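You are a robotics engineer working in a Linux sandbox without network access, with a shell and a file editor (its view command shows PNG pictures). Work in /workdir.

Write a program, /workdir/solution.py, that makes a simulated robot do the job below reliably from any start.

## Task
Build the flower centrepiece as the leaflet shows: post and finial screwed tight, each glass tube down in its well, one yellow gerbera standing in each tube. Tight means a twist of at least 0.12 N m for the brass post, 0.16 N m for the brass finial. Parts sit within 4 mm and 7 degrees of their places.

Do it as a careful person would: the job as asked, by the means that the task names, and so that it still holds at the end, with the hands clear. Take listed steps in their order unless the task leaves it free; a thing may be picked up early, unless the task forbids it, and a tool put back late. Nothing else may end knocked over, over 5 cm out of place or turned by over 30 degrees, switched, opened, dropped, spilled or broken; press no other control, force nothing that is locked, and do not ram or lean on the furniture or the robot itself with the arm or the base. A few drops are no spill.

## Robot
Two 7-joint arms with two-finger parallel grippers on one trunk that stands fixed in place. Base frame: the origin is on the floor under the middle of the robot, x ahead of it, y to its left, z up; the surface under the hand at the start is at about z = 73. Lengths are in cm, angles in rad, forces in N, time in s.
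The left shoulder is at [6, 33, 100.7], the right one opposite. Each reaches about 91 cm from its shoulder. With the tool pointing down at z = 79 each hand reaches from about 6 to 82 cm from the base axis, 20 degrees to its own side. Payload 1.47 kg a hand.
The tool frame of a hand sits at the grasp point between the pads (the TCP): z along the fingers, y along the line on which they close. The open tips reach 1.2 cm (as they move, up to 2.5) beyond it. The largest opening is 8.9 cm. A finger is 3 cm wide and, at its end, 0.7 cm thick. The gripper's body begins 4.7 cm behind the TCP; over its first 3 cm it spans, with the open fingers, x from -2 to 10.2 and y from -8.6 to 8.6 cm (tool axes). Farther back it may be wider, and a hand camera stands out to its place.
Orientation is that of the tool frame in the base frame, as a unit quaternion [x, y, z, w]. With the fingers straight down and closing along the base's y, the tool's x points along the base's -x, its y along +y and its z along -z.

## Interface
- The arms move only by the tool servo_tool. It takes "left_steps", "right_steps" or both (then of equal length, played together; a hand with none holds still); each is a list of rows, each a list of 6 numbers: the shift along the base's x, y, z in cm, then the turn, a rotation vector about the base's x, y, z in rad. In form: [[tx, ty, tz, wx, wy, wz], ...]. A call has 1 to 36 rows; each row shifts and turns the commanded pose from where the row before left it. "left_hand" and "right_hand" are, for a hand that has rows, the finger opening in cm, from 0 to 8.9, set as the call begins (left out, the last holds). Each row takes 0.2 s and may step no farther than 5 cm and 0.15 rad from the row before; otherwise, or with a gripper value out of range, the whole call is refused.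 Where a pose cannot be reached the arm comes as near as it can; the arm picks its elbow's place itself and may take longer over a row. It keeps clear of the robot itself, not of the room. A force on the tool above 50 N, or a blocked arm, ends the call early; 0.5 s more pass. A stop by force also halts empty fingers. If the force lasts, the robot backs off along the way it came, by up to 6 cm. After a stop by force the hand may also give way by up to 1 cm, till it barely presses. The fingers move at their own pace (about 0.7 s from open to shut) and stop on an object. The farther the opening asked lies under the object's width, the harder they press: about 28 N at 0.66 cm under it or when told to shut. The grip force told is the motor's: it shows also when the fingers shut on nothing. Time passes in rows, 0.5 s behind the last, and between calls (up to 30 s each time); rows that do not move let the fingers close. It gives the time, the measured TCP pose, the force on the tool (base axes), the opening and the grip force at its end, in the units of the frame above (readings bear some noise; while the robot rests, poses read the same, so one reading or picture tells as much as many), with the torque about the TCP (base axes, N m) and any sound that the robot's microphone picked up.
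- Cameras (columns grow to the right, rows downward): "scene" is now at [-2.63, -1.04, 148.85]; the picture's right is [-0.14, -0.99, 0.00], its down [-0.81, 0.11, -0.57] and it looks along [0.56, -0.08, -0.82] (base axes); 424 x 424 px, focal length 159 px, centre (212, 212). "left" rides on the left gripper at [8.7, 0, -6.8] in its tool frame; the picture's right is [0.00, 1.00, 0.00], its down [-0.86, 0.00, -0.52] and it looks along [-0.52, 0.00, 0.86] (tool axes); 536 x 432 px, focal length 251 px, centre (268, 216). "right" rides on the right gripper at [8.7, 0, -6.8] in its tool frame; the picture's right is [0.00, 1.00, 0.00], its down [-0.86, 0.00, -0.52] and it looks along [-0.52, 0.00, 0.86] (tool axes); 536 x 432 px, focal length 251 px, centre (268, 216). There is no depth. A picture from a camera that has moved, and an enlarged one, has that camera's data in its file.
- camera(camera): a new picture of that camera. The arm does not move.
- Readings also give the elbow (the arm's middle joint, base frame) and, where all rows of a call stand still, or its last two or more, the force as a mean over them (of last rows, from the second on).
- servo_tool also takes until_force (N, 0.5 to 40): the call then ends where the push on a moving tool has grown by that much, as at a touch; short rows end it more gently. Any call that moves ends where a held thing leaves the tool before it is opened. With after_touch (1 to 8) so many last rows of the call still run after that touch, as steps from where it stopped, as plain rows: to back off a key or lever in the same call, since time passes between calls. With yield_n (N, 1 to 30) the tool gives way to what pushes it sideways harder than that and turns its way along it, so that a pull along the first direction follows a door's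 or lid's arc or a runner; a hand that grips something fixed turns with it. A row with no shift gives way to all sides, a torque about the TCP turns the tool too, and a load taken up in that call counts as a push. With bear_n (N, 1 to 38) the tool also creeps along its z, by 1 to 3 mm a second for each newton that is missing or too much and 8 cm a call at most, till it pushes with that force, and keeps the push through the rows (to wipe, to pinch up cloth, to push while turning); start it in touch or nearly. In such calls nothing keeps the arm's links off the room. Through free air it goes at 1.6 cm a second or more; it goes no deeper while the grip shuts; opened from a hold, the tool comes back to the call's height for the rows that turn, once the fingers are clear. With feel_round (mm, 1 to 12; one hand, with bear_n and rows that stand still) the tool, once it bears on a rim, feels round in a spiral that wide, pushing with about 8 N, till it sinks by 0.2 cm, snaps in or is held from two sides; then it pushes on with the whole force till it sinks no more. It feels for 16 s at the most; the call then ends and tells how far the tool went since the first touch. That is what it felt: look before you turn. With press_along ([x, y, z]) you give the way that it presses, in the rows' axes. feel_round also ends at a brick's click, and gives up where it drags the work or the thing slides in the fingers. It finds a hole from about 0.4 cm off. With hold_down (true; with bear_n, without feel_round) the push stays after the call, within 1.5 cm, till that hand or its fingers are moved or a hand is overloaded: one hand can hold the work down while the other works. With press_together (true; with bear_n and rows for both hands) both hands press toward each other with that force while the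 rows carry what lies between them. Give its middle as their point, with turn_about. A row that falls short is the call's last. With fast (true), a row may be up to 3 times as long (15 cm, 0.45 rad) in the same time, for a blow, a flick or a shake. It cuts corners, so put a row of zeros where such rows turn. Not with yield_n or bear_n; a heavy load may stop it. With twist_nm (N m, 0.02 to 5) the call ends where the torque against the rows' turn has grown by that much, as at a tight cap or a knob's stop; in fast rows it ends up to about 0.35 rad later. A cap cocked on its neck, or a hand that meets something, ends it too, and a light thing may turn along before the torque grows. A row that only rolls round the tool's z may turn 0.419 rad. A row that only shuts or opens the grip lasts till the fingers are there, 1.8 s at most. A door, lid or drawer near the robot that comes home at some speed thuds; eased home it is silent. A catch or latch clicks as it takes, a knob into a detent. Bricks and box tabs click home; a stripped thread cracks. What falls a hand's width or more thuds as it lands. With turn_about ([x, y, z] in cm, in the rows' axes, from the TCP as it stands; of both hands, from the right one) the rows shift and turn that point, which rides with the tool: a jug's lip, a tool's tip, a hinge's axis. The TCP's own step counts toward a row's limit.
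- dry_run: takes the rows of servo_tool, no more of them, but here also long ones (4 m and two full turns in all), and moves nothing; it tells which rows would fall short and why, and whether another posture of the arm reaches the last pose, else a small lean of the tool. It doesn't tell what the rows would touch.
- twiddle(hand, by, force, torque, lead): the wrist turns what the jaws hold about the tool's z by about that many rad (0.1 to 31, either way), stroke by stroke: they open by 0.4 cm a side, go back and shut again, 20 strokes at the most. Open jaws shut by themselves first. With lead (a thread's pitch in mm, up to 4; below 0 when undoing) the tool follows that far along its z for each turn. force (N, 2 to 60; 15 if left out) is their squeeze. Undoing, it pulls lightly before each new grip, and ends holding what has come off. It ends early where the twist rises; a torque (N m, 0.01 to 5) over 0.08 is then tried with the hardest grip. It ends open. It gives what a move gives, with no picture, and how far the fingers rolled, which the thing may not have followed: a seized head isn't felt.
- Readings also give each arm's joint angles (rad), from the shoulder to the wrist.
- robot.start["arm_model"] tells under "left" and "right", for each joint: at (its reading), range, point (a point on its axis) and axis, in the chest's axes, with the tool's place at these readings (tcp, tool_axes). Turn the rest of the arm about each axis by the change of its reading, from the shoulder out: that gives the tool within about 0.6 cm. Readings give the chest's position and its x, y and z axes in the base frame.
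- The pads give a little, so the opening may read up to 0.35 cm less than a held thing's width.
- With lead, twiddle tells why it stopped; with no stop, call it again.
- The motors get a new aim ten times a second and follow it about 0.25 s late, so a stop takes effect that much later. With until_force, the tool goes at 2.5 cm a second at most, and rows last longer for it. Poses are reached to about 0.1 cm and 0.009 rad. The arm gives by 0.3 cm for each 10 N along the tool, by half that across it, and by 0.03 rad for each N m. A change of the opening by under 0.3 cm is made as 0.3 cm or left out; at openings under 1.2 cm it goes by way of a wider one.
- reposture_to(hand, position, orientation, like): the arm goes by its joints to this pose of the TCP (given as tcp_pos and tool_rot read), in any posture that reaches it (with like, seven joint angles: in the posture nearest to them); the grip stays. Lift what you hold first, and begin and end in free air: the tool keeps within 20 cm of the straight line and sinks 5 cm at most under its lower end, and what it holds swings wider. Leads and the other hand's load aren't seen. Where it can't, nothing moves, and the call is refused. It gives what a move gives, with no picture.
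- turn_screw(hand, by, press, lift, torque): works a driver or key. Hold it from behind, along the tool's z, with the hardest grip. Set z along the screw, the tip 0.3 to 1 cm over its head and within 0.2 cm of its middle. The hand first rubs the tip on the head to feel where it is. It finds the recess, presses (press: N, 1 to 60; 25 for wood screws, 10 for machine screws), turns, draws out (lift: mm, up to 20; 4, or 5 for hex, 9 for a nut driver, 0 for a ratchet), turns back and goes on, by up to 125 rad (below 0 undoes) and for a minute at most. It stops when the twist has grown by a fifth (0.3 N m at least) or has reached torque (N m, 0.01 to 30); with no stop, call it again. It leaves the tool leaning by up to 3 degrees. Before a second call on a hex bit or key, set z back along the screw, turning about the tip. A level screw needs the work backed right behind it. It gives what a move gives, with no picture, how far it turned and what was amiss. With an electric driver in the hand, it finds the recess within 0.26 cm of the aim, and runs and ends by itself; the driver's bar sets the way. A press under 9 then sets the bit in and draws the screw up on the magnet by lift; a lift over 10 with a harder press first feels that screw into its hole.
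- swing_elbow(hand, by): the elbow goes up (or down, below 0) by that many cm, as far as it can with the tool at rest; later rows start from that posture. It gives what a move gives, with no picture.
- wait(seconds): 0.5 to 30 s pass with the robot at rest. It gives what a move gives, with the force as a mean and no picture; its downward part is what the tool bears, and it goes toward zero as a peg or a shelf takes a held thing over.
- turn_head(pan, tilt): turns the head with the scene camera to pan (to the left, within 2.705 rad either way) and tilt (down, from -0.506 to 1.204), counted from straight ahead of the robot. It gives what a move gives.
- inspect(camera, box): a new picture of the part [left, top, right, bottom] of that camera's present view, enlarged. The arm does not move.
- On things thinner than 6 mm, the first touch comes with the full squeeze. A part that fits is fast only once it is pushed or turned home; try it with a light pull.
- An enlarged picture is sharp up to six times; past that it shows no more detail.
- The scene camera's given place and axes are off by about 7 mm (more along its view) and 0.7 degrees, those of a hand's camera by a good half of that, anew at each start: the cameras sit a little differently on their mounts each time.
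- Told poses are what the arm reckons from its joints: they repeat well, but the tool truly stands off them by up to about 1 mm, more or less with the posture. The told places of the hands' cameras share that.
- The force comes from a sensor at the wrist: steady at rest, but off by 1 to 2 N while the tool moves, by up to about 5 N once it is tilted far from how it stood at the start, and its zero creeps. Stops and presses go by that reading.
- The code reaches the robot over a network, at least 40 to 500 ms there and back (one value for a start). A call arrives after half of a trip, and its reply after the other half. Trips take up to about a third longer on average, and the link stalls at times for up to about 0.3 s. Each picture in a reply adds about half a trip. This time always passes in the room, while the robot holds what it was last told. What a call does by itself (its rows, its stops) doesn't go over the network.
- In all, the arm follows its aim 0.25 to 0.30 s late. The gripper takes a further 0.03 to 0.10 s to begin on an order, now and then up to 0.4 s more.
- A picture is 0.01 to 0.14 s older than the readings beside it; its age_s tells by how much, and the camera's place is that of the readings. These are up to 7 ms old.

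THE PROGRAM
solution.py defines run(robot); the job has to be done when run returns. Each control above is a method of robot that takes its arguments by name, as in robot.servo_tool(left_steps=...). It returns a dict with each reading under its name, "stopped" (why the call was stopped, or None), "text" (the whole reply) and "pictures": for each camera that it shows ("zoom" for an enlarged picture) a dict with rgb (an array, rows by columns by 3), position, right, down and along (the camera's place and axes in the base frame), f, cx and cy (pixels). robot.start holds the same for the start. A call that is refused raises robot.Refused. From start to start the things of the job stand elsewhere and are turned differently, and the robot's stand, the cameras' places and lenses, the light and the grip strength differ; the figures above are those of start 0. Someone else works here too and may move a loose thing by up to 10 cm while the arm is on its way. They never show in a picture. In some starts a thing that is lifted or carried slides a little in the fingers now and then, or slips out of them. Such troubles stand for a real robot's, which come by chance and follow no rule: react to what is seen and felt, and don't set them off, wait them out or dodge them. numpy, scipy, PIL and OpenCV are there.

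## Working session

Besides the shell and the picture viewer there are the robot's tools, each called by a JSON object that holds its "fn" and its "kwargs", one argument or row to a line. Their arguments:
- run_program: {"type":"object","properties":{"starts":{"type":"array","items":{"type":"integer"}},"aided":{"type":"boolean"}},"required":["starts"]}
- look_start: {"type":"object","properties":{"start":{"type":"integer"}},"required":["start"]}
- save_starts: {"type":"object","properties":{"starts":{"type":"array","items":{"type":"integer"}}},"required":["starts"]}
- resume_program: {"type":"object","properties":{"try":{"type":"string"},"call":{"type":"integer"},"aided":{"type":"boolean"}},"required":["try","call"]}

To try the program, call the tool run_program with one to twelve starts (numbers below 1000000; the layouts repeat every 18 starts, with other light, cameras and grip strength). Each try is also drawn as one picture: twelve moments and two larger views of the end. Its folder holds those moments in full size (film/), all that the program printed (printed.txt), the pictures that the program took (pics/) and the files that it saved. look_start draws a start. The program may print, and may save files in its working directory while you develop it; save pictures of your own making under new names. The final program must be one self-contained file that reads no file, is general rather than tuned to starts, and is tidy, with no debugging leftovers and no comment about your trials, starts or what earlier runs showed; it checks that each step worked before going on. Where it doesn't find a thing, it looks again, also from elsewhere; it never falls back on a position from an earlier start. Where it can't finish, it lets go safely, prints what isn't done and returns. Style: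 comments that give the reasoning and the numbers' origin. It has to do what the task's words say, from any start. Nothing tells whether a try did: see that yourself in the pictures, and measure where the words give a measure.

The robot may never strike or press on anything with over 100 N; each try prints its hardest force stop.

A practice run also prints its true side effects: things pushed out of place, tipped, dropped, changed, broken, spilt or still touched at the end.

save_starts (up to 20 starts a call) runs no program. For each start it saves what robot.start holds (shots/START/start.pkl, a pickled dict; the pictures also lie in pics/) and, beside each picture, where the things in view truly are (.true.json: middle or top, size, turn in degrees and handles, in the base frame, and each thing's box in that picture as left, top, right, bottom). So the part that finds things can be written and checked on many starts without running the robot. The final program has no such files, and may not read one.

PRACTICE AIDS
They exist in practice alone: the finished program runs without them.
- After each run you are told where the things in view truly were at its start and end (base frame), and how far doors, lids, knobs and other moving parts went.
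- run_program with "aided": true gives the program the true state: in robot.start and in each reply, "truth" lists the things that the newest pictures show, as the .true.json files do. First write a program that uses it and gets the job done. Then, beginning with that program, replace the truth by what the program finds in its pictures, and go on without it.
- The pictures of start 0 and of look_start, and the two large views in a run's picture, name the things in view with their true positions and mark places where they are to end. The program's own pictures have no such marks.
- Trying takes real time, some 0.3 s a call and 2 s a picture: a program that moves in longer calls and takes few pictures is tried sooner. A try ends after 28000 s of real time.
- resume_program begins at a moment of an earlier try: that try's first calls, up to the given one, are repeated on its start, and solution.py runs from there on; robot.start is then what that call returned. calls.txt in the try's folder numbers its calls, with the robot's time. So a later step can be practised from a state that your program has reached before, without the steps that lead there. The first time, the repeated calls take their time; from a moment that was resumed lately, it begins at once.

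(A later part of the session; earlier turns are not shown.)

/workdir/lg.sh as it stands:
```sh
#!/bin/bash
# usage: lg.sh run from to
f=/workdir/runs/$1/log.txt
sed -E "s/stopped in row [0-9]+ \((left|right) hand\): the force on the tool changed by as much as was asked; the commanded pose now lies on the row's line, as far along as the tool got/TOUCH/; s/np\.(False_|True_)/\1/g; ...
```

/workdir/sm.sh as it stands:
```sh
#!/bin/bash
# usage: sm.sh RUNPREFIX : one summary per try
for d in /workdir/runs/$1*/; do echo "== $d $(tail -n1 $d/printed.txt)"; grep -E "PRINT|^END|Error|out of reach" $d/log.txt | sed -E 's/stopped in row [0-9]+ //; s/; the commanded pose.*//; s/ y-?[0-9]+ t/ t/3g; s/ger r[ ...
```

{"fn": "run_program", "kwargs": {
  "starts": [66,67,68,69,70,71,72,73,74,75,76,77],
  "aided": true
}}

```text
start 66: the program ran to its end; ended at 1532 s after 896 calls; force stops 0; side effects: none; picture: runs/053_start66/film.png
truly, at the start (base frame, cm): marble foot middle [61.6, -17.4, 74.5], turned -94.0 degrees; five-ring tube holder middle [66.9, -48.9, 73.8], turned -118.0 degrees; glass flower tube middle [40.9, -11.0, 78.0], turned -55.0 degrees; glass flower tube middle [48.4, -19.2, 78.0], turned -168.0 degrees; glass flower tube middle [41.7, -21.2, 78.0], turned -75.0 degrees; glass flower tube middle [45.5, -48.7, 78.0], turned -44.0 degrees; glass flower tube middle [40.6, -15.9, 78.0], turned -60.0 degrees; yellow silk gerbera middle [42.2, 1.3, 75.9], turned -63.0 degrees; yellow silk gerbera middle [46.4, 8.3, 75.9], turned 117.0 degrees; yellow silk gerbera middle [53.0, 3.6, 75.9], turned -63.0 degrees; yellow silk gerbera middle [57.2, 10.5, 75.9], turned 117.0 degrees; yellow silk gerbera middle [63.8, 5.8, 75.9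], turned -63.0 degrees; brass post middle [44.4, -41.0, 74.1], turned -159.0 degrees; brass finial middle [33.2, -33.4, 74.4], turned -36.0 degrees; wooden flower rest middle [52.4, 6.5, 74.6], turned -78.0 degrees; wooden tube stand middle [54.0, -32.8, 73.8], turned -90.0 degrees
truly, at the end (base frame, cm): marble foot middle [61.6, -17.4, 74.5], turned -95.0 degrees; five-ring tube holder middle [61.6, -17.9, 81.1], turned -95.0 degrees; glass flower tube middle [61.1, -23.4, 79.0], turned -55.0 degrees; glass flower tube middle [65.6, -12.8, 79.0], turned -153.0 degrees; glass flower tube middle [58.5, -12.2, 79.0], turned -45.0 degrees; glass flower tube middle [67.2, -19.8, 79.0], turned -137.0 degrees; glass flower tube middle [55.7, -18.7, 79.0], turned -120.0 degrees; yellow silk gerbera middle [65.8, -12.3, 82.6], turned -40.0 degrees; yellow silk gerbera middle [58.6, -11.7, 82.6], turned -34.0 degrees; yellow silk gerbera middle [67.8, -19.7, 82.6], turned -65.0 degrees; yellow silk gerbera middle [55.5, -19.2, 82.6], turned -43.0 degrees; yellow silk gerbera middle [61.2, -24.0, 82.6], turned -67.0 degrees; brass post middle [61.6, -17.4, 78.9], turned 0.0 degrees; brass finial middle [61.6, -17.4, 83.3], turned -70.0 degrees; crank knob middle [42.5, 32.0, 74.7], turned -90.0 degrees; spinner crank middle [42.5, 41.9, 74.4], turned -90.0 degrees
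Setback: the tube slipped out of the fingers.
The centrepiece is built.
calls 894 pictures 138 time 1532 cpu 85

start 67: the program ran to its end; ended at 1455 s after 748 calls; force stops 0; side effects: none; picture: runs/053_start67/film.png
truly, at the start (base frame, cm): marble foot middle [45.5, -19.5, 74.5], turned 3.0 degrees; five-ring tube holder middle [51.5, -45.7, 73.8], turned -1.0 degrees; glass flower tube middle [32.1, -16.8, 78.0], turned 76.0 degrees; glass flower tube middle [29.3, -7.3, 78.0], turned 18.0 degrees; glass flower tube middle [29.3, -38.7, 78.0], turned 167.0 degrees; glass flower tube middle [38.4, -39.0, 78.0], turned -143.0 degrees; glass flower tube middle [63.5, -22.8, 78.0], turned 103.0 degrees; yellow silk gerbera middle [36.8, 6.7, 75.9], turned -70.0 degrees; yellow silk gerbera middle [41.9, 13.0, 75.9], turned 110.0 degrees; yellow silk gerbera middle [47.8, 7.5, 75.9], turned -70.0 degrees; yellow silk gerbera middle [52.8, 13.8, 75.9], turned 110.0 degrees; yellow silk gerbera middle [58.7, 8.2, 75.9], turned -70.0 degrees; brass post middle [38.4, -44.8, 74.1], turned 2.0 degrees; brass finial middle [29.3, -45.2, 74.4], turned -38.0 degrees; wooden flower rest middle [47.6, 10.4, 74.6], turned -86.0 degrees; wooden tube stand middle [44.0, -32.8, 73.8], turned -90.0 degrees
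truly, at the end (base frame, cm): marble foot middle [45.5, -19.5, 74.5], turned 3.0 degrees; five-ring tube holder middle [46.1, -19.5, 81.1], turned 3.0 degrees; glass flower tube middle [51.5, -19.3, 79.0], turned 77.0 degrees; glass flower tube middle [40.5, -16.2, 79.0], turned 17.0 degrees; glass flower tube middle [47.6, -25.0, 79.0], turned 137.0 degrees; glass flower tube middle [40.7, -23.2, 79.0], turned -142.0 degrees; glass flower tube middle [47.0, -13.8, 79.0], turned 133.0 degrees; yellow silk gerbera middle [51.7, -18.7, 82.6], turned -35.0 degrees; yellow silk gerbera middle [47.0, -13.2, 82.6], turned -40.0 degrees; yellow silk gerbera middle [47.5, -25.6, 82.6], turned -29.0 degrees; yellow silk gerbera middle [39.9, -16.3, 82.6], turned -21.0 degrees; yellow silk gerbera middle [40.2, -23.6, 82.6], turned -34.0 degrees; brass finial middle [45.5, -19.5, 83.3], turned -12.0 degrees; crank knob middle [32.5, 32.0, 74.7], turned -90.0 degrees; spinner crank middle [32.5, 41.9, 74.4], turned -90.0 degrees; spinner lid middle [50.5, 37.2, 74.9], turned -90.0 degrees
The centrepiece is built.
calls 746 pictures 107 time 1454 cpu 64

start 68: the program ran to its end; ended at 1471 s after 850 calls; force stops 0; side effects: none; picture: runs/053_start68/film.png
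truly, at the start (base frame, cm): marble foot middle [51.2, -7.3, 74.5], turned 11.0 degrees; five-ring tube holder middle [65.4, -46.5, 73.8], turned -177.0 degrees; glass flower tube middle [49.4, -39.4, 78.0], turned 89.0 degrees; glass flower tube middle [58.7, -31.9, 78.0], turned -163.0 degrees; glass flower tube middle [41.6, -41.9, 78.0], turned 22.0 degrees; glass flower tube middle [70.1, -13.7, 78.0], turned 180.0 degrees; glass flower tube middle [72.5, -8.4, 78.0], turned -9.0 degrees; yellow silk gerbera middle [45.4, 13.6, 75.9], turned -63.0 degrees; yellow silk gerbera middle [49.6, 20.5, 75.9], turned 117.0 degrees; yellow silk gerbera middle [56.2, 15.8, 75.9], turned -63.0 degrees; yellow silk gerbera middle [60.4, 22.7, 75.9], turned 117.0 degrees; yellow silk gerbera middle [67.0, 18.0, 75.9], turned -63.0 degrees; brass post middle [36.4, -32.0, 74.1], turned 162.0 degrees; brass finial middle [44.2, -32.9, 74.4], turned -163.0 degrees; wooden tube stand middle [54.0, -22.8, 73.8], turned -90.0 degrees; wooden flower rest middle [55.6, 18.7, 74.6], turned -79.0 degrees
truly, at the end (base frame, cm): marble foot middle [51.2, -7.4, 74.5], turned 10.0 degrees; five-ring tube holder middle [50.7, -7.2, 81.1], turned 154.0 degrees; glass flower tube middle [47.0, -11.8, 79.0], turned 89.0 degrees; glass flower tube middle [45.9, -4.8, 79.0], turned -163.0 degrees; glass flower tube middle [54.1, -12.7, 79.0], turned 6.0 degrees; glass flower tube middle [57.2, -6.4, 79.0], turned 149.0 degrees; glass flower tube middle [52.1, -1.4, 79.0], turned -25.0 degrees; yellow silk gerbera middle [54.2, -13.2, 82.6], turned 0.0 degrees; yellow silk gerbera middle [52.5, -1.0, 82.6], turned -24.0 degrees; yellow silk gerbera middle [57.7, -6.1, 82.6], turned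 -30.0 degrees; yellow silk gerbera middle [45.7, -4.2, 82.6], turned -15.0 degrees; yellow silk gerbera middle [46.5, -12.0, 82.6], turned -86.0 degrees; brass post middle [51.2, -7.4, 78.9], turned -179.0 degrees; brass finial middle [51.2, -7.4, 83.3], turned 88.0 degrees; crank knob middle [42.5, 42.0, 74.7], turned -90.0 degrees; spinner crank middle [42.5, 51.9, 74.4], turned -90.0 degrees
Setback: the stem is not to be seen under the left hand.
The centrepiece is built.
calls 848 pictures 133 time 1470 cpu 77

start 69: the program ran to its end; ended at 1468 s after 846 calls; force stops 0; side effects: none; picture: runs/053_start69/film.png
truly, at the start (base frame, cm): marble foot middle [43.1, -21.2, 74.5], turned 1.0 degrees; five-ring tube holder middle [52.9, -60.4, 73.8], turned 175.0 degrees; glass flower tube middle [59.0, -23.1, 78.0], turned -60.0 degrees; glass flower tube middle [32.2, -54.1, 78.0], turned -66.0 degrees; glass flower tube middle [67.2, -30.0, 78.0], turned -135.0 degrees; glass flower tube middle [61.7, -10.6, 78.0], turned 92.0 degrees; glass flower tube middle [68.6, -42.3, 78.0], turned 114.0 degrees; yellow silk gerbera middle [36.7, -1.0, 75.9], turned -57.0 degrees; yellow silk gerbera middle [40.2, 6.3, 75.9], turned 123.0 degrees; yellow silk gerbera middle [47.2, 2.2, 75.9], turned -57.0 degrees; yellow silk gerbera middle [50.7, 9.6, 75.9], turned 123.0 degrees; yellow silk gerbera middle [57.7, 5.5, 75.9], turned -57.0 degrees; brass post middle [56.8, -44.5, 74.1], turned 180.0 degrees; brass finial middle [40.0, -59.2, 74.4], turned -82.0 degrees; wooden flower rest middle [46.3, 5.1, 74.6], turned -73.0 degrees; wooden tube stand middle [49.0, -37.8, 73.8], turned -90.0 degrees
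truly, at the end (base frame, cm): marble foot middle [43.1, -21.3, 74.5], turned 1.0 degrees; five-ring tube holder middle [42.6, -21.0, 81.1], turned 145.0 degrees; glass flower tube middle [49.0, -21.2, 79.0], turned -60.0 degrees; glass flower tube middle [45.0, -27.0, 79.0], turned -96.0 degrees; glass flower tube middle [38.2, -17.8, 79.0], turned -135.0 degrees; glass flower tube middle [44.8, -15.6, 79.0], turned 122.0 degrees; glass flower tube middle [38.3, -24.8, 79.0], turned 114.0 degrees; yellow silk gerbera middle [44.9, -27.6, 82.6], turned -36.0 degrees; yellow silk gerbera middle [45.1, -15.1, 82.6], turned -40.0 degrees; yellow silk gerbera middle [49.5, -21.1, 82.6], turned -47.0 degrees; yellow silk gerbera middle [37.6, -17.7, 82.6], turned -39.0 degrees; yellow silk gerbera middle [37.8, -25.1, 82.6], turned -42.0 degrees; brass finial middle [43.1, -21.3, 83.3], turned -115.0 degrees; brake button middle [36.5, 46.0, 74.2], turned -90.0 degrees; spinner crank middle [37.5, 36.9, 74.4], turned -90.0 degrees; crank knob middle [37.5, 27.0, 74.7], turned -90.0 degrees
The centrepiece is built.
calls 844 pictures 124 time 1468 cpu 64

start 70: the program ran to its end; ended at 1336 s after 748 calls; force stops 0; side effects: none; picture: runs/053_start70/film.png
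truly, at the start (base frame, cm): marble foot middle [52.0, -13.7, 74.5], turned -9.0 degrees; five-ring tube holder middle [59.6, -41.4, 73.8], turned -7.0 degrees; glass flower tube middle [34.5, -3.0, 78.0], turned 128.0 degrees; glass flower tube middle [67.2, -7.1, 78.0], turned -9.0 degrees; glass flower tube middle [36.6, -41.9, 78.0], turned -24.0 degrees; glass flower tube middle [66.5, -17.5, 78.0], turned 24.0 degrees; glass flower tube middle [66.0, -26.9, 78.0], turned 38.0 degrees; yellow silk gerbera middle [43.2, 10.1, 75.9], turned -74.0 degrees; yellow silk gerbera middle [48.7, 16.1, 75.9], turned 106.0 degrees; yellow silk gerbera middle [54.2, 10.1, 75.9], turned -74.0 degrees; yellow silk gerbera middle [59.7, 16.1, 75.9], turned 106.0 degrees; yellow silk gerbera middle [65.2, 10.1, 75.9], turned -74.0 degrees; brass post middle [43.7, -46.8, 74.1], turned -37.0 degrees; brass finial middle [33.8, -13.5, 74.4], turned 47.0 degrees; wooden flower rest middle [54.2, 13.1, 74.6], turned -90.0 degrees; wooden tube stand middle [49.0, -27.8, 73.8], turned -90.0 degrees
truly, at the end (base frame, cm): marble foot middle [52.0, -13.7, 74.5], turned -9.0 degrees; five-ring tube holder middle [52.5, -13.9, 81.1], turned -10.0 degrees; glass flower tube middle [52.8, -19.7, 79.0], turned 128.0 degrees; glass flower tube middle [47.7, -9.5, 79.0], turned -9.0 degrees; glass flower tube middle [58.0, -14.7, 79.0], turned -23.0 degrees; glass flower tube middle [54.7, -8.5, 79.0], turned 39.0 degrees; glass flower tube middle [46.6, -16.5, 79.0], turned 39.0 degrees; yellow silk gerbera middle [52.6, -20.2, 82.6], turned -40.0 degrees; yellow silk gerbera middle [46.1, -16.8, 82.6], turned -40.0 degrees; yellow silk gerbera middle [58.5, -14.9, 82.6], turned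 -75.0 degrees; yellow silk gerbera middle [47.8, -8.9, 82.6], turned -33.0 degrees; yellow silk gerbera middle [54.9, -7.9, 82.6], turned -16.0 degrees; brass post middle [52.0, -13.7, 78.9], turned 17.0 degrees; brass finial middle [52.0, -13.7, 83.3], turned -24.0 degrees; crank knob middle [37.5, 37.0, 74.7], turned -90.0 degrees; spinner crank middle [37.5, 46.9, 74.4], turned -90.0 degrees
The centrepiece is built.
calls 746 pictures 107 time 1336 cpu 59

start 71: the program ran to its end; ended at 1235 s after 743 calls; force stops 0; side effects: none; picture: runs/053_start71/film.png
truly, at the start (base frame, cm): marble foot middle [60.1, -14.0, 74.5], turned 10.0 degrees; five-ring tube holder middle [60.0, -44.4, 73.8], turned 133.0 degrees; glass flower tube middle [45.6, -14.8, 78.0], turned 134.0 degrees; glass flower tube middle [44.1, -7.7, 78.0], turned 134.0 degrees; glass flower tube middle [42.8, -38.1, 78.0], turned 67.0 degrees; glass flower tube middle [74.0, -5.6, 78.0], turned 86.0 degrees; glass flower tube middle [74.2, -37.7, 78.0], turned 137.0 degrees; yellow silk gerbera middle [43.9, 9.9, 75.9], turned -72.0 degrees; yellow silk gerbera middle [49.1, 16.1, 75.9], turned 108.0 degrees; yellow silk gerbera middle [54.9, 10.4, 75.9], turned -72.0 degrees; yellow silk gerbera middle [60.1, 16.6, 75.9], turned 108.0 degrees; yellow silk gerbera middle [65.9, 11.0, 75.9], turned -72.0 degrees; brass post middle [41.1, -20.2, 74.1], turned -170.0 degrees; brass finial middle [40.4, -30.2, 74.4], turned 134.0 degrees; wooden flower rest middle [54.7, 13.4, 74.6], turned -87.0 degrees; crank knob middle [47.5, 37.0, 74.7], turned -90.0 degrees
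truly, at the end (base frame, cm): marble foot middle [60.1, -14.1, 74.5], turned 9.0 degrees; five-ring tube holder middle [59.5, -13.8, 81.1], turned 153.0 degrees; glass flower tube middle [66.0, -13.1, 79.0], turned 134.0 degrees; glass flower tube middle [54.7, -11.3, 79.0], turned 134.0 degrees; glass flower tube middle [62.8, -19.4, 79.0], turned 53.0 degrees; glass flower tube middle [61.0, -8.1, 79.0], turned 71.0 degrees; glass flower tube middle [55.9, -18.4, 79.0], turned 137.0 degrees; yellow silk gerbera middle [55.5, -18.8, 82.6], turned -40.0 degrees; yellow silk gerbera middle [54.2, -11.7, 82.6], turned -35.0 degrees; yellow silk gerbera middle [62.7, -19.9, 82.6], turned -24.0 degrees; yellow silk gerbera middle [61.1, -7.5, 82.6], turned -30.0 degrees; yellow silk gerbera middle [66.5, -12.8, 82.6], turned -38.0 degrees; brass finial middle [60.1, -14.1, 83.3], turned 116.0 degrees; crank knob middle [47.5, 37.0, 74.7], turned -90.0 degrees; spinner crank middle [47.5, 46.9, 74.4], turned -90.0 degrees; brake button middle [46.5, 56.0, 74.2], turned -90.0 degrees
The centrepiece is built.
calls 741 pictures 107 time 1235 cpu 49

start 72: the program ran to its end; ended at 1258 s after 736 calls; force stops 0; side effects: none; picture: runs/053_start72/film.png
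truly, at the start (base frame, cm): marble foot middle [49.5, -6.4, 74.5], turned 6.0 degrees; five-ring tube holder middle [61.9, -39.1, 73.8], turned -151.0 degrees; glass flower tube middle [42.0, -30.4, 78.0], turned -15.0 degrees; glass flower tube middle [36.4, -14.8, 78.0], turned -39.0 degrees; glass flower tube middle [33.1, -2.3, 78.0], turned 4.0 degrees; glass flower tube middle [33.2, -28.6, 78.0], turned -178.0 degrees; glass flower tube middle [62.5, -8.7, 78.0], turned 22.0 degrees; yellow silk gerbera middle [42.8, 19.8, 75.9], turned -86.0 degrees; yellow silk gerbera middle [49.4, 24.5, 75.9], turned 94.0 degrees; yellow silk gerbera middle [53.6, 17.5, 75.9], turned -86.0 degrees; yellow silk gerbera middle [60.1, 22.3, 75.9], turned 94.0 degrees; yellow silk gerbera middle [64.3, 15.3, 75.9], turned -86.0 degrees; brass post middle [41.1, -38.1, 74.1], turned -136.0 degrees; brass finial middle [32.7, -39.3, 74.4], turned 166.0 degrees; wooden tube stand middle [49.0, -22.8, 73.8], turned -90.0 degrees; wooden flower rest middle [54.2, 20.5, 74.6], turned -102.0 degrees
truly, at the end (base frame, cm): marble foot middle [49.5, -6.3, 74.5], turned 5.0 degrees; five-ring tube holder middle [49.1, -6.7, 81.1], turned -139.0 degrees; glass flower tube middle [45.0, -10.4, 79.0], turned -15.0 degrees; glass flower tube middle [50.9, -0.5, 79.0], turned -39.0 degrees; glass flower tube middle [44.4, -3.3, 79.0], turned 4.0 degrees; glass flower tube middle [51.8, -11.8, 79.0], turned 157.0 degrees; glass flower tube middle [55.5, -5.8, 79.0], turned 22.0 degrees; yellow silk gerbera middle [44.6, -10.7, 82.6], turned -39.0 degrees; yellow silk gerbera middle [44.0, -2.9, 82.6], turned -20.0 degrees; yellow silk gerbera middle [51.8, -12.4, 82.6], turned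 -5.0 degrees; yellow silk gerbera middle [51.2, 0.0, 82.6], turned -50.0 degrees; yellow silk gerbera middle [56.0, -5.5, 82.6], turned -65.0 degrees; brass post middle [49.5, -6.3, 78.9], turned -7.0 degrees; brass finial middle [49.5, -6.3, 83.3], turned 128.0 degrees; crank knob middle [37.5, 42.0, 74.7], turned -90.0 degrees; spinner crank middle [37.5, 51.9, 74.4], turned -90.0 degrees
The centrepiece is built.
calls 734 pictures 109 time 1258 cpu 60

start 73: the program ran to its end; ended at 1570 s after 779 calls; force stops 0; side effects: none; picture: runs/053_start73/film.png
truly, at the start (base frame, cm): marble foot middle [46.1, -7.5, 74.5], turned -19.0 degrees; five-ring tube holder middle [57.1, -43.8, 73.8], turned -171.0 degrees; glass flower tube middle [68.0, -23.3, 74.3], turned -80.0 degrees; glass flower tube middle [32.8, 7.7, 78.0], turned -150.0 degrees; glass flower tube middle [59.7, -9.1, 78.0], turned 179.0 degrees; glass flower tube middle [35.2, -34.2, 78.0], turned -126.0 degrees; glass flower tube middle [68.4, -10.6, 78.0], turned -103.0 degrees; yellow silk gerbera middle [45.5, 14.0, 75.9], turned -69.0 degrees; yellow silk gerbera middle [50.4, 20.4, 75.9], turned 111.0 degrees; yellow silk gerbera middle [56.5, 15.1, 75.9], turned -69.0 degrees; yellow silk gerbera middle [61.4, 21.5, 75.9], turned 111.0 degrees; yellow silk gerbera middle [67.4, 16.1, 75.9], turned -69.0 degrees; brass post middle [34.7, -39.0, 74.1], turned 175.0 degrees; brass finial middle [44.9, -34.4, 74.4], turned 103.0 degrees; wooden flower rest middle [56.2, 18.0, 74.6], turned -84.0 degrees; wooden tube stand middle [48.2, -24.1, 73.8], turned -86.0 degrees
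truly, at the end (base frame, cm): marble foot middle [46.1, -7.5, 74.5], turned -19.0 degrees; five-ring tube holder middle [45.5, -7.6, 81.1], turned -163.0 degrees; glass flower tube middle [51.7, -9.4, 79.0], turned 165.0 degrees; glass flower tube middle [42.6, -2.6, 79.0], turned -160.0 degrees; glass flower tube middle [49.7, -2.7, 79.0], turned -177.0 degrees; glass flower tube middle [46.1, -13.5, 79.0], turned -126.0 degrees; glass flower tube middle [40.3, -9.3, 79.0], turned -103.0 degrees; yellow silk gerbera middle [52.3, -9.3, 82.6], turned -60.0 degrees; yellow silk gerbera middle [39.8, -9.5, 82.6], turned -34.0 degrees; yellow silk gerbera middle [46.0, -14.1, 82.6], turned -30.0 degrees; yellow silk gerbera middle [42.7, -2.0, 82.6], turned -35.0 degrees; yellow silk gerbera middle [50.2, -2.3, 82.6], turned -76.0 degrees; brass post middle [46.1, -7.5, 78.9], turned 13.0 degrees; brass finial middle [46.1, -7.5, 83.3], turned 68.0 degrees; crank knob middle [37.5, 42.0, 74.7], turned -90.0 degrees; spinner crank middle [37.5, 51.9, 74.4], turned -90.0 degrees
The centrepiece is built.
calls 777 pictures 118 time 1569 cpu 79

start 74: the program ran to its end; ended at 1382 s after 784 calls; force stops 0; side effects: none; picture: runs/053_start74/film.png
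truly, at the start (base frame, cm): marble foot middle [59.4, -22.2, 74.5], turned -2.0 degrees; five-ring tube holder middle [63.7, -51.6, 73.8], turned 2.0 degrees; glass flower tube middle [45.2, -21.0, 78.0], turned -86.0 degrees; glass flower tube middle [51.5, -50.4, 78.0], turned -110.0 degrees; glass flower tube middle [72.2, -39.7, 78.0], turned -71.0 degrees; glass flower tube middle [44.6, -54.2, 78.0], turned -44.0 degrees; glass flower tube middle [51.1, -56.4, 78.0], turned 137.0 degrees; yellow silk gerbera middle [44.4, -1.7, 75.9], turned -60.0 degrees; yellow silk gerbera middle [48.2, 5.4, 75.9], turned 120.0 degrees; yellow silk gerbera middle [55.1, 1.0, 75.9], turned -60.0 degrees; yellow silk gerbera middle [58.9, 8.2, 75.9], turned 120.0 degrees; yellow silk gerbera middle [65.7, 3.8, 75.9], turned -60.0 degrees; brass post middle [34.1, -37.1, 74.1], turned 137.0 degrees; brass finial middle [49.9, -44.3, 74.4], turned 60.0 degrees; wooden tube stand middle [54.0, -37.8, 73.8], turned -90.0 degrees; wooden flower rest middle [54.3, 3.9, 74.6], turned -75.0 degrees
truly, at the end (base frame, cm): marble foot middle [59.4, -22.3, 74.5], turned -3.0 degrees; five-ring tube holder middle [60.1, -22.3, 81.1], turned -3.0 degrees; glass flower tube middle [61.6, -16.6, 79.0], turned -56.0 degrees; glass flower tube middle [54.4, -25.5, 79.0], turned -65.0 degrees; glass flower tube middle [54.8, -18.5, 79.0], turned -71.0 degrees; glass flower tube middle [65.5, -22.6, 79.0], turned -44.0 degrees; glass flower tube middle [61.0, -28.0, 79.0], turned 107.0 degrees; yellow silk gerbera middle [66.0, -22.5, 82.6], turned -39.0 degrees; yellow silk gerbera middle [61.8, -16.1, 82.6], turned -35.0 degrees; yellow silk gerbera middle [60.8, -28.6, 82.6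], turned -4.0 degrees; yellow silk gerbera middle [54.2, -18.7, 82.6], turned -40.0 degrees; yellow silk gerbera middle [54.0, -25.9, 82.6], turned -61.0 degrees; brass finial middle [59.4, -22.3, 83.3], turned -89.0 degrees; brake button middle [41.5, 46.0, 74.2], turned -90.0 degrees; spinner crank middle [42.5, 36.9, 74.4], turned -90.0 degrees; crank knob middle [42.5, 27.0, 74.7], turned -90.0 degrees
The centrepiece is built.
calls 782 pictures 114 time 1381 cpu 83

start 75: the program ran to its end; ended at 1322 s after 724 calls; force stops 0; side effects: none; picture: runs/053_start75/film.png
truly, at the start (base frame, cm): marble foot middle [50.3, -12.3, 74.5], turned 1.0 degrees; five-ring tube holder middle [58.5, -41.3, 73.8], turned 111.0 degrees; glass flower tube middle [33.6, -18.9, 78.0], turned 64.0 degrees; glass flower tube middle [64.0, -20.4, 78.0], turned 2.0 degrees; glass flower tube middle [32.8, -11.6, 78.0], turned 35.0 degrees; glass flower tube middle [43.4, -48.0, 78.0], turned 150.0 degrees; glass flower tube middle [66.5, -13.7, 78.0], turned 97.0 degrees; yellow silk gerbera middle [35.6, 10.6, 75.9], turned -80.0 degrees; yellow silk gerbera middle [41.6, 16.0, 75.9], turned 100.0 degrees; yellow silk gerbera middle [46.5, 9.6, 75.9], turned -80.0 degrees; yellow silk gerbera middle [52.5, 15.0, 75.9], turned 100.0 degrees; yellow silk gerbera middle [57.5, 8.6, 75.9], turned -80.0 degrees; brass post middle [37.7, -3.9, 74.1], turned -50.0 degrees; brass finial middle [38.6, -35.0, 74.4], turned 39.0 degrees; wooden flower rest middle [46.8, 12.5, 74.6], turned -95.0 degrees; wooden tube stand middle [49.0, -27.8, 73.8], turned -90.0 degrees
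truly, at the end (base frame, cm): marble foot middle [50.2, -12.5, 74.5], turned 0.0 degrees; five-ring tube holder middle [49.7, -12.2, 81.1], turned 144.0 degrees; glass flower tube middle [45.4, -16.1, 79.0], turned 64.0 degrees; glass flower tube middle [56.1, -12.4, 79.0], turned 2.0 degrees; glass flower tube middle [45.3, -8.9, 79.0], turned 35.0 degrees; glass flower tube middle [52.0, -18.2, 79.0], turned 120.0 degrees; glass flower tube middle [52.0, -6.8, 79.0], turned 126.0 degrees; yellow silk gerbera middle [44.9, -16.1, 82.6], turned -70.0 degrees; yellow silk gerbera middle [44.7, -9.0, 82.6], turned -49.0 degrees; yellow silk gerbera middle [56.7, -12.2, 82.6], turned -50.0 degrees; yellow silk gerbera middle [52.2, -6.2, 82.6], turned -30.0 degrees; yellow silk gerbera middle [52.0, -18.8, 82.6], turned -17.0 degrees; brass post middle [50.2, -12.5, 78.9], turned -1.0 degrees; brass finial middle [50.2, -12.5, 83.3], turned 0.0 degrees; crank knob middle [37.5, 37.0, 74.7], turned -90.0 degrees; spinner crank middle [37.5, 46.9, 74.4], turned -90.0 degrees
The centrepiece is built.
calls 722 pictures 109 time 1321 cpu 56

start 76: the program ran to its end; ended at 1479 s after 821 calls; force stops 0; side effects: none; picture: runs/053_start76/film.png
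truly, at the start (base frame, cm): marble foot middle [48.4, -12.7, 74.5], turned -7.0 degrees; five-ring tube holder middle [53.0, -47.0, 73.8], turned 177.0 degrees; glass flower tube middle [34.5, -41.2, 78.0], turned 87.0 degrees; glass flower tube middle [35.3, -5.3, 78.0], turned -81.0 degrees; glass flower tube middle [33.9, -19.8, 78.0], turned -137.0 degrees; glass flower tube middle [69.9, -46.3, 78.0], turned 21.0 degrees; glass flower tube middle [61.3, -8.3, 78.0], turned 72.0 degrees; yellow silk gerbera middle [34.4, 10.0, 75.9], turned -70.0 degrees; yellow silk gerbera middle [39.4, 16.4, 75.9], turned 110.0 degrees; yellow silk gerbera middle [45.3, 10.9, 75.9], turned -70.0 degrees; yellow silk gerbera middle [50.4, 17.2, 75.9], turned 110.0 degrees; yellow silk gerbera middle [56.3, 11.7, 75.9], turned -70.0 degrees; brass post middle [42.0, -43.6, 74.1], turned 98.0 degrees; brass finial middle [35.9, -34.7, 74.4], turned 145.0 degrees; wooden tube stand middle [49.0, -27.8, 73.8], turned -90.0 degrees; wooden flower rest middle [45.1, 13.8, 74.6], turned -86.0 degrees
truly, at the end (base frame, cm): marble foot middle [48.3, -12.7, 74.5], turned -8.0 degrees; five-ring tube holder middle [47.8, -12.9, 81.1], turned -152.0 degrees; glass flower tube middle [49.4, -18.6, 79.0], turned 87.0 degrees; glass flower tube middle [44.0, -8.5, 79.0], turned -81.0 degrees; glass flower tube middle [43.1, -15.6, 79.0], turned -137.0 degrees; glass flower tube middle [54.4, -13.5, 79.0], turned 37.0 degrees; glass flower tube middle [51.0, -7.3, 79.0], turned 102.0 degrees; yellow silk gerbera middle [42.6, -15.9, 82.6], turned -40.0 degrees; yellow silk gerbera middle [43.4, -8.6, 82.6], turned -50.0 degrees; yellow silk gerbera middle [49.3, -19.1, 82.6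], turned -10.0 degrees; yellow silk gerbera middle [51.3, -6.8, 82.6], turned -30.0 degrees; yellow silk gerbera middle [54.9, -13.7, 82.6], turned -70.0 degrees; brass post middle [48.3, -12.7, 78.9], turned 13.0 degrees; brass finial middle [48.3, -12.7, 83.3], turned 47.0 degrees; crank knob middle [37.5, 37.0, 74.7], turned -90.0 degrees; spinner crank middle [37.5, 46.9, 74.4], turned -90.0 degrees
The centrepiece is built.
calls 819 pictures 117 time 1478 cpu 84

start 77: the program ran to its end; ended at 571 s after 395 calls; force stops 0; side effects: posy post on the floor; picture: runs/053_start77/film.png
truly, at the start (base frame, cm): marble foot middle [54.7, -6.8, 74.5], turned -95.0 degrees; five-ring tube holder middle [63.0, -36.9, 73.8], turned 80.0 degrees; glass flower tube middle [35.4, -39.4, 78.0], turned -115.0 degrees; glass flower tube middle [69.1, -12.6, 78.0], turned 140.0 degrees; glass flower tube middle [49.5, -30.8, 78.0], turned 22.0 degrees; glass flower tube middle [71.6, -19.1, 78.0], turned -109.0 degrees; glass flower tube middle [69.6, 1.9, 78.0], turned 82.0 degrees; yellow silk gerbera middle [44.1, 17.1, 75.9], turned -74.0 degrees; yellow silk gerbera middle [49.5, 23.1, 75.9], turned 106.0 degrees; yellow silk gerbera middle [55.1, 17.2, 75.9], turned -74.0 degrees; yellow silk gerbera middle [60.5, 23.2, 75.9], turned 106.0 degrees; yellow silk gerbera middle [66.1, 17.2, 75.9], turned -74.0 degrees; brass post middle [41.2, -32.4, 74.1], turned -38.0 degrees; brass finial middle [43.4, -41.7, 74.4], turned 56.0 degrees; wooden flower rest middle [55.0, 20.1, 74.6], turned -90.0 degrees; wooden tube stand middle [54.0, -22.8, 73.8], turned -90.0 degrees
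truly, at the end (base frame, cm): marble foot middle [54.7, -6.8, 74.5], turned -95.0 degrees; five-ring tube holder middle [63.0, -36.9, 73.8], turned 80.0 degrees; glass flower tube middle [35.4, -39.4, 78.0], turned -115.0 degrees; glass flower tube middle [69.1, -12.6, 78.0], turned 140.0 degrees; glass flower tube middle [49.5, -30.8, 78.0], turned 22.0 degrees; glass flower tube middle [71.6, -19.1, 78.0], turned -109.0 degrees; glass flower tube middle [69.6, 1.9, 78.0], turned 82.0 degrees; yellow silk gerbera middle [44.1, 17.1, 75.9], turned -74.0 degrees; yellow silk gerbera middle [49.5, 23.1, 75.9], turned 106.0 degrees; yellow silk gerbera middle [55.1, 17.2, 75.9], turned -74.0 degrees; yellow silk gerbera middle [60.5, 23.2, 75.9], turned 106.0 degrees; yellow silk gerbera middle [66.1, 17.2, 75.9], turned -74.0 degrees; brass finial middle [43.4, -41.7, 74.4], turned 56.0 degrees; crank knob middle [42.5, 42.0, 74.7], turned -90.0 degrees; spinner crank middle [42.5, 51.9, 74.4], turned -90.0 degrees; brake button middle [41.5, 61.0, 74.2], turned -90.0 degrees
Setback: the post slipped out of the fingers.
Setback: no loose post is to be seen.
Setback: no loose post is to be seen.
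Setback: no loose post is to be seen.
Not done: post on the foot, post tight, holder on the post, finial on the post, finial tight, tube 1, tube 2, tube 3, tube 4, tube 5, flower 1, flower 2, flower 3, flower 4, flower 5, last look.
calls 393 pictures 106 time 570 cpu 89
```

```bash
cd /workdir; ./sm.sh 053; ./lg.sh 053_start77 0 200
```

```text
== /workdir/runs/053_start66/ calls 894 pictures 138 time 1532 cpu 85
#507 t938 v70 PRINT Setback: the tube slipped out of the fingers. 
#894 t1532 v138 PRINT The centrepiece is built. 
END fin r0.0 z83.3 y25 t0; pos r0.0 z78.9 y95 t0; hol r0.5 z81.1 t0; T T T T T foo r0.0 z74.5 t0; g4; g4; g6; g5; g5;
== /workdir/runs/053_start67/ calls 746 pictures 107 time 1454 cpu 64
#746 t1454 v107 PRINT The centrepiece is built. 
END fin r0.0 z83.3 y-15 t0; pos r0.0 z78.9 y-4 t0; hol r0.6 z81.1 t0; T T T T T foo r0.0 z74.5 t0; g5; g4; g3; g4; g3;
== /workdir/runs/053_start68/ calls 848 pictures 133 time 1470 cpu 77
#677 t1207 v98 PRINT Setback: the stem is not to be seen under the left hand. 
#848 t1470 v133 PRINT The centrepiece is built. 
END fin r0.0 z83.3 y78 t0; pos r0.0 z78.9 y171 t0; hol r0.5 z81.1 t0; T T T T T foo r0.0 z74.5 t0; g5; g4; g3; g5; g6;
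== /workdir/runs/053_start69/ calls 844 pictures 124 time 1468 cpu 64
#844 t1468 v124 PRINT The centrepiece is built. 
END fin r0.0 z83.3 y-116 t0; pos r0.0 z78.9 y-81 t0; hol r0.6 z81.1 t0; T T T T T foo r0.0 z74.5 t0; g3; g5; g6; g4; g4;
== /workdir/runs/053_start70/ calls 746 pictures 107 time 1336 cpu 59
#746 t1336 v107 PRINT The centrepiece is built. 
END fin r0.0 z83.3 y-15 t0; pos r0.0 z78.9 y26 t0; hol r0.5 z81.1 t0; T T T T T foo r0.0 z74.5 t0; g3; g4; g4; g4; g4;
== /workdir/runs/053_start71/ calls 741 pictures 107 time 1235 cpu 49
#741 t1235 v107 PRINT The centrepiece is built. 
END fin r0.0 z83.3 y107 t0; pos r0.0 z78.9 y-155 t0; hol r0.7 z81.1 t0; T T T T T foo r0.0 z74.5 t0; g4; g3; g4; g5; g5;
== /workdir/runs/053_start72/ calls 734 pictures 109 time 1258 cpu 60
#734 t1258 v109 PRINT The centrepiece is built. 
END fin r0.0 z83.3 y123 t0; pos r0.0 z78.9 y-12 t0; hol r0.6 z81.1 t0; T T T T T foo r0.0 z74.5 t0; g5; g4; g5; g4; g3;
== /workdir/runs/053_start73/ calls 777 pictures 118 time 1569 cpu 79
#777 t1569 v118 PRINT The centrepiece is built. 
END fin r0.0 z83.3 y87 t0; pos r0.0 z78.9 y32 t0; hol r0.6 z81.1 t0; T T T T T foo r0.0 z74.5 t0; g4; g6; g4; g5; g4;
== /workdir/runs/053_start74/ calls 782 pictures 114 time 1381 cpu 83
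#782 t1381 v114 PRINT The centrepiece is built. 
END fin r0.0 z83.3 y-86 t0; pos r0.0 z78.9 y174 t0; hol r0.7 z81.1 t0; T T T T T foo r0.0 z74.5 t0; g4; g5; g6; g4; g4;
== /workdir/runs/053_start75/ calls 722 pictures 109 time 1321 cpu 56
#722 t1321 v109 PRINT The centrepiece is built. 
END fin r0.0 z83.3 y0 t0; pos r0.0 z78.9 y-1 t0; hol r0.6 z81.1 t0; T T T T T foo r0.0 z74.5 t0; g5; g5; g3; g4; g4;
== /workdir/runs/053_start76/ calls 819 pictures 117 time 1478 cpu 84
#819 t1478 v117 PRINT The centrepiece is built. 
END fin r0.0 z83.3 y55 t0; pos r0.0 z78.9 y21 t0; hol r0.5 z81.1 t0; T T T tub r6.2 z79.0 t0; T foo r0.0 z74.5 t0; g4; g3; g4; g4; g4;
== /workdir/runs/053_start77/ calls 393 pictures 106 time 570 cpu 89
#156 t240 v37 PRINT Setback: the post slipped out of the fingers. 
#233 t348 v60 PRINT Setback: no loose post is to be seen. 
#310 t456 v83 PRINT Setback: no loose post is to be seen. 
#387 t561 v106 PRINT Setback: no loose post is to be seen. 
#393 t570 v106 PRINT Not done: post on the foot, post tight, holder on the post, finial on the post, finial tight, tube 1, tube 2, tube 3, tube 4, tube 5, flower 1, flower 2, flower 3, flower 4, flower 5, last look. 
END fin r36.7 z74.4 y151 t0; pos r12.8 z1.1 y101 t90; hol r31.2 z73.8 t0; tub r37.9 z78.0 t0; tub r15.5 z78.0 t0; tub r24.6 z78.0 t0; tub r20.9 z78.0 t0; tub r17.3 z78.0 t0; foo r0.0 z74.5 t0; ger r26.1 z75.9 t90; ger r3
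#81 v23 calibrate right 9 [ 0.2 -0.12 0. 0.8 0. 0.01 0.06 -0.95 -0. 0. 0. ] [0.96 0.94 0.9 0.78 0.75 0.71 0.93 0.87 0.87] 
#97 v27 calibrate left 7 [ 0.09 0. 0. -0.06 0. -0.11 0.18 -0.6 -0.01 -0. 0.01] [0.93 0.95 0.7 0.87 0.87 0.92 0.89] 
#97 v27 holder [ 62.8 -37.44 72.86] [ 0. -0. 1.] 0.57 [0.94 0.83 0.72 0.97 0.93] 
#100 v28 confirm [ 49.41 -30.79 72.91] True 0.93 
#103 v29 confirm [ 68.97 -12.52 72.96] True 0.92 
#106 v30 confirm [69.5 1.95 72.97] True 0.95 
#109 v31 confirm [ 71.5 -19.07 72.98] True 0.92 
#112 v32 confirm [ 35.3 -39.42 72.9 ] True 0.85 
#112 v32 survey [('flower', ([60.5, 23.4, 75.8]), False), ('flower', ([44. , 17. , 75.9]), False), ('flower', ([66. , 17.1, 75.9]), False), ('flower', ([49.5, 23.3, 75.9]
#112 v32 STEP post on the foot 
#116 v33 see post [ 37.92 -29.85 74.1 ] [ 0.79 -0.61 -0. ] [0.94 0.54] TRUE [41.2, -32.4, 74.1] yaw -38.0 tilt 90 z [73.0, 75.2]
#119 v33 lay open right [(([ 42., -14., 74.]), 138), (([38., -0., 74.]), -64), (([ 38., -11., 74.]), -76), (([38., -5., 74.]), -69), (([ 51., -39., 74.]), -118), (([42., 
#123 v34 see post [ 37.94 -29.84 74.09] [ 0.78 -0.62 -0. ] [0.92 0.52] TRUE [41.2, -32.4, 74.1] yaw -38.0 tilt 90 z [73.0, 75.2]
#123 v34 grip post [ 2.75 1.6 180. 0. 0. 4.2 0. ] 
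#128 v35 see post [ 37.96 -29.84 74.09] [ 0.79 -0.62 -0. ] [0.94 0.46] TRUE [41.2, -32.4, 74.1] yaw -38.0 tilt 90 z [73.0, 75.2]
#134 v35 gripped 2.21 [ 0.04 0.07 -0.01] [0.7 0.6 0.2] 
#138 v35 set down [0.11 0.08 0. ] [0.4 0.3 0. ] est [38.1 -0.22 74.1 ] TRUE [38.1, -0.3, 74.1] yaw -153.0 tilt 90 z [73.0, 75.2]
#145 v36 see post [36.09 3.25 74.1 ] [ 0.42 -0.91 -0. ] [0.98 0.46] TRUE [37.9, -0.4, 74.1] yaw -155.0 tilt 90 z [72.8, 75.4]
#145 v36 grip post [ 3. 2.85 180. 45. 0. 4.2 0. ] 
#150 v37 see post [36.08 3.26 74.09] [ 0.43 -0.9 -0. ] [0.94 0.5 ] TRUE [37.9, -0.4, 74.1] yaw -155.0 tilt 90 z [72.8, 75.4]
#154 v37 gripped 2.16 [-0.05 -0.05 0.02] [0.2 0.3 0.9] 
 #156 servo_tool: heard: thud, thud, thud | stopped in row 7 (right hand): the held thing left the tool; the commanded pose is now the measured one
#156 v37 PRINT Setback: the post slipped out of the fingers. 
END fin r36.7 z74.4 y151 t0; pos r12.8 z1.1 y101 t90; hol r31.2 z73.8 y31 t0; tub r37.9 z78.0 y-20 t0; tub r15.5 z78.0 y-125 t0; tub r24.6 z78.0 y117 t0; tub r20.9 z78.0 
```

View /workdir/runs/053_start77/film.png

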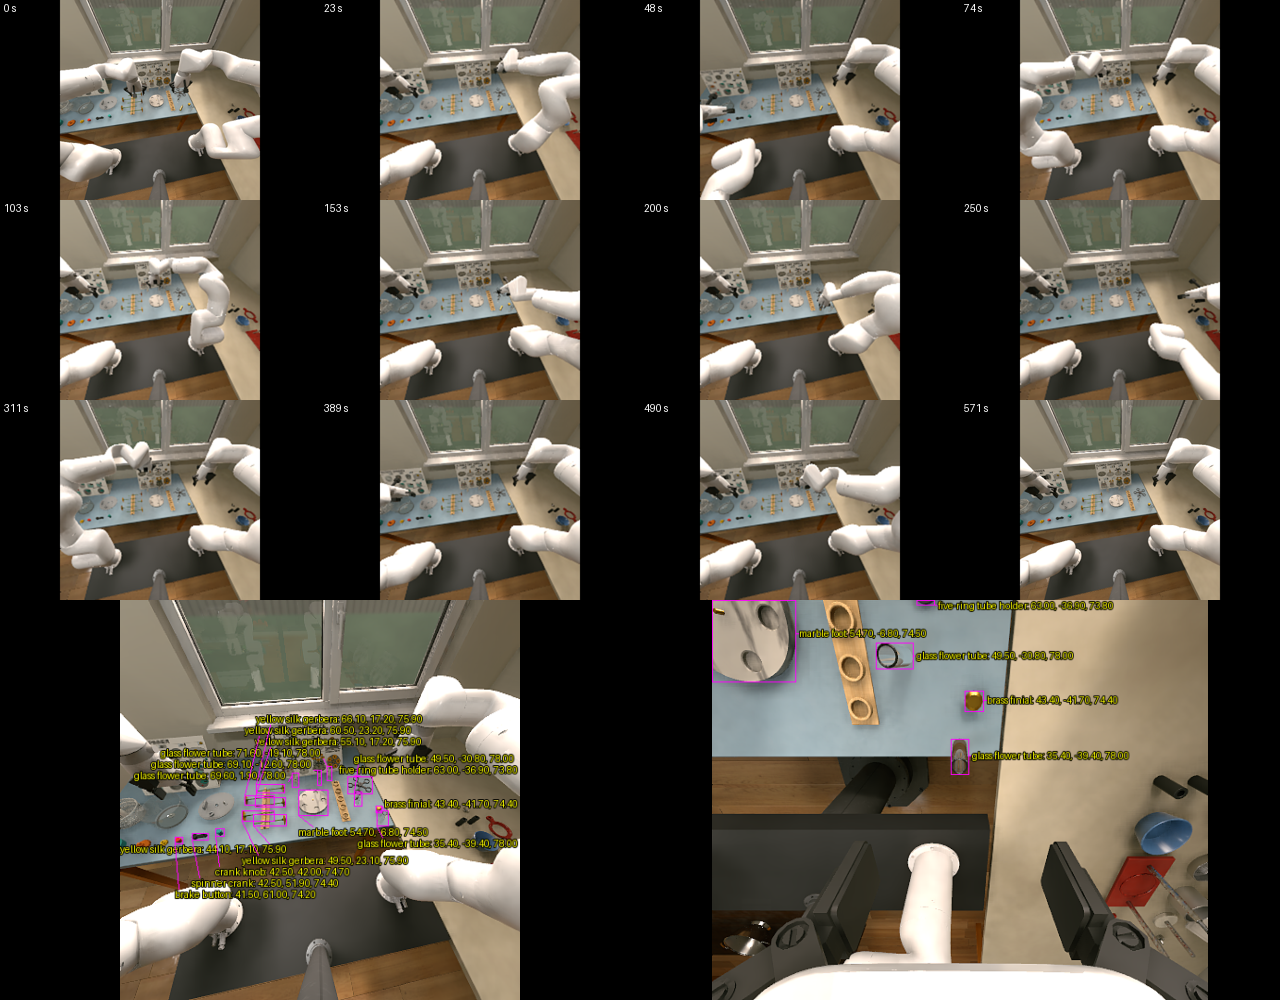

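```bash
cd /workdir; for f in $(grep -l "held thing left" runs/*/log.txt); do echo "== $f"; grep -B2 "held thing left" $f | cut -c1-170 | sed -E 's/; the commanded.*//' ; done | head -120; grep -h "floor" runs/*/printed.txt | head
```

```text
== runs/021_start19/log.txt
#154 t229 v38 see tube [ 35.16 -34.2   73.02] [0. 0. 1.]  [0.94] TRUE [35.2, -34.2, 78.0] yaw -126.0 tilt 0 z [73.0, 83.0]
#159 t235 v38 gripped 2.56 [ 0.02 -0.02 -0.03] [0.1 0.1 0.5] 
   #160 servo_tool: stopped in row 4 (right hand): the held thing left the tool
#160 t237 v38 PRINT Setback: the right hand was stopped: stopped in row 4 (right hand): the held thing left the tool
== runs/024_start19/log.txt
#271 t460 v48 see finial [ 44.87 -34.36  73.  ] [ 0. -0.  1.]  [0.9] TRUE [44.9, -34.4, 74.4] yaw 103.0 tilt 0 z [73.0, 75.8]
#278 t470 v48 gripped 2.92 [-0.08 -0.04 -0.02] [-0.5  0.5  0.5] 
   #279 servo_tool: stopped in row 4 (right hand): the held thing left the tool
== runs/024_start28/log.txt
#242 t487 v43 see holder [ 56.04 -56.34  73.02] [0. 0. 1.] 67.77633480282682 [0.88 0.71 0.81 0.92 0.92] TRUE [56.1, -56.9, 73.8] yaw -76.0 tilt 0 z [73.0, 74.6]
#247 t495 v43 gripped 2.85 [-0.02  0.   -0.03] [0.5 0.3 0.1] 
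   #248 servo_tool: heard: thud | stopped in row 5 (right hand): the held thing left the tool
== runs/025_start30/log.txt
#1063 t1590 v252 see tube [ 44.43 -21.33  72.97] [ 0. -0.  1.]  [1.] TRUE [44.4, -21.3, 78.0] yaw -74.0 tilt 0 z [73.0, 83.0]
#1068 t1596 v252 gripped 2.52 [ 0.01  0.01 -0.03] [-1.  -1.1  0.3] 
   #1071 servo_tool: stopped in row 5 (right hand): the held thing left the tool
== runs/026_start19/log.txt
#145 t232 v39 see post [ 38.72 -39.31  74.09] [-1.    0.08 -0.  ]  [0.98 0.77] TRUE [34.7, -39.0, 74.1] yaw 175.0 tilt 90 z [73.0, 75.2]
#150 t238 v39 gripped 2.2 [-0.05 -0.01  0.01] [0.1 0.2 0.5] 
   #151 servo_tool: stopped in row 5 (right hand): the held thing left the tool
== runs/026_start33/log.txt
#227 t428 v41 see holder [ 53.53 -60.52  73.01] [0. 0. 1.] 31.328014172145565 [0.9  0.85 0.9  0.96 0.92] TRUE [52.9, -60.4, 73.8] yaw 175.0 tilt 0 z [73.0, 74.6]
#233 t436 v41 gripped 2.88 [ 0.03 -0.04  0.05] [ 0.3  0.4 -0.1] 
   #235 servo_tool: heard: thud | stopped in row 13 (right hand): the held thing left the tool
== runs/027_start9/log.txt
#861 t1396 v162 see tube [ 40.41 -22.36  74.3 ] [-0.73  0.68  0.  ]  [0.8] TRUE [36.8, -19.1, 74.3] yaw 47.0 tilt 90 z [72.6, 76.0]
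#868 t1404 v162 gripped 2.56 [-0.03  0.02 -0.03] [-0.4  0.3 -1.1] 
   #869 servo_tool: stopped in row 7 (right hand): the held thing left the tool
== runs/035_start46/log.txt
#413 t644 v78 see finial [ 40.44 -40.9   73.  ] [ 0. -0.  1.]  [0.79] TRUE [40.4, -40.8, 74.4] yaw -163.0 tilt 0 z [73.0, 75.8]
#420 t653 v78 gripped 2.89 [ 0.02 -0.08 -0.06] [ 0.1 -0.5 -0.2] 
   #422 servo_tool: stopped in row 5 (right hand): the held thing left the tool
== runs/035_start54/log.txt
#141 t204 v35 see post [ 44.03 -35.24  74.1 ] [-0.72 -0.7   0.  ]  [1.   0.88] TRUE [41.1, -38.1, 74.1] yaw -136.0 tilt 90 z [73.0, 75.2]
#147 t212 v35 gripped 2.21 [-0.06  0.03  0.  ] [-0.2  0.3  0.2] 
   #150 servo_tool: heard: thud | stopped in row 16 (right hand): the held thing left the tool
#150 t219 v35 PRINT Setback: the post slipped out of the fingers. 
   #153 servo_tool: stopped in row 1 (right hand): the held thing left the tool
== runs/039_start46/log.txt
#660 t1036 v21 see tube [ 46.09 -45.33  73.04] [-0. -0.  1.]  [0.9  0.96] TRUE [46.0, -45.3, 78.0] yaw -131.0 tilt 0 z [73.0, 83.0]
#666 t1044 v21 gripped 2.57 [-0.01 -0.01  0.02] [-0.4 -0.3  2.3] 
   #667 servo_tool: stopped in row 5 (right hand): the held thing left the tool
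== runs/042_start54/log.txt
#147 t233 v36 feel home [ 44. -42. 108.   0.   0.   0.] 
#152 t252 v37 foot [49.58 -6.34 73.  ] 5.9 None [0.94 0.9  0.29 0.92 0.81 0.85] TRUE [49.5, -6.4, 74.5] yaw 6.0 tilt 0 z [73.0, 76.1]
   #153 servo_tool: stopped in row 5 (right hand): the held thing left the tool
== runs/042_start57/log.txt
#217 t447 v40 see holder [ 58.76 -41.81  73.01] [-0. -0.  1.] 38.833607190288085 [0.73 0.93 0.92 0.88 0.83] TRUE [58.5, -41.3, 73.8] yaw 111.0 tilt 0 z [73.0, 74.6]
#224 t458 v40 gripped 2.88 [ 0.   -0.    0.08] [-0.2 -0.2  2.4] 
   #226 servo_tool: stopped in row 9 (right hand): the held thing left the tool
== runs/048_start54/log.txt
#148 t234 v36 gripped 2.21 [-0.01  0.04  0.  ] [0.1 0.6 0.1] 
#148 t234 v36 feel home [ 44. -42. 108. -15.   0.   0.] 
   #149 servo_tool: stopped in row 2 (right hand): the held thing left the tool
== runs/053_start66/log.txt
#501 t930 v70 see tube [ 45.48 -48.72  72.97] [-0. -0.  1.]  [1. 1.] TRUE [45.5, -48.7, 78.0] yaw -44.0 tilt 0 z [73.0, 83.0]
#506 t936 v70 gripped 2.52 [-0.02  0.01 -0.01] [-0.4 -0.5 -0.1] 
   #507 servo_tool: stopped in row 5 (right hand): the held thing left the tool
== runs/053_start77/log.txt
#150 t231 v37 see post [36.08  3.26 74.09] [ 0.43 -0.9  -0.  ]  [0.94 0.5 ] TRUE [37.9, -0.4, 74.1] yaw -155.0 tilt 90 z [72.8, 75.4]
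#154 t236 v37 gripped 2.16 [-0.05 -0.05  0.02] [0.2 0.3 0.9] 
   #156 servo_tool: heard: thud, thud, thud | stopped in row 7 (right hand): the held thing left the tool
```

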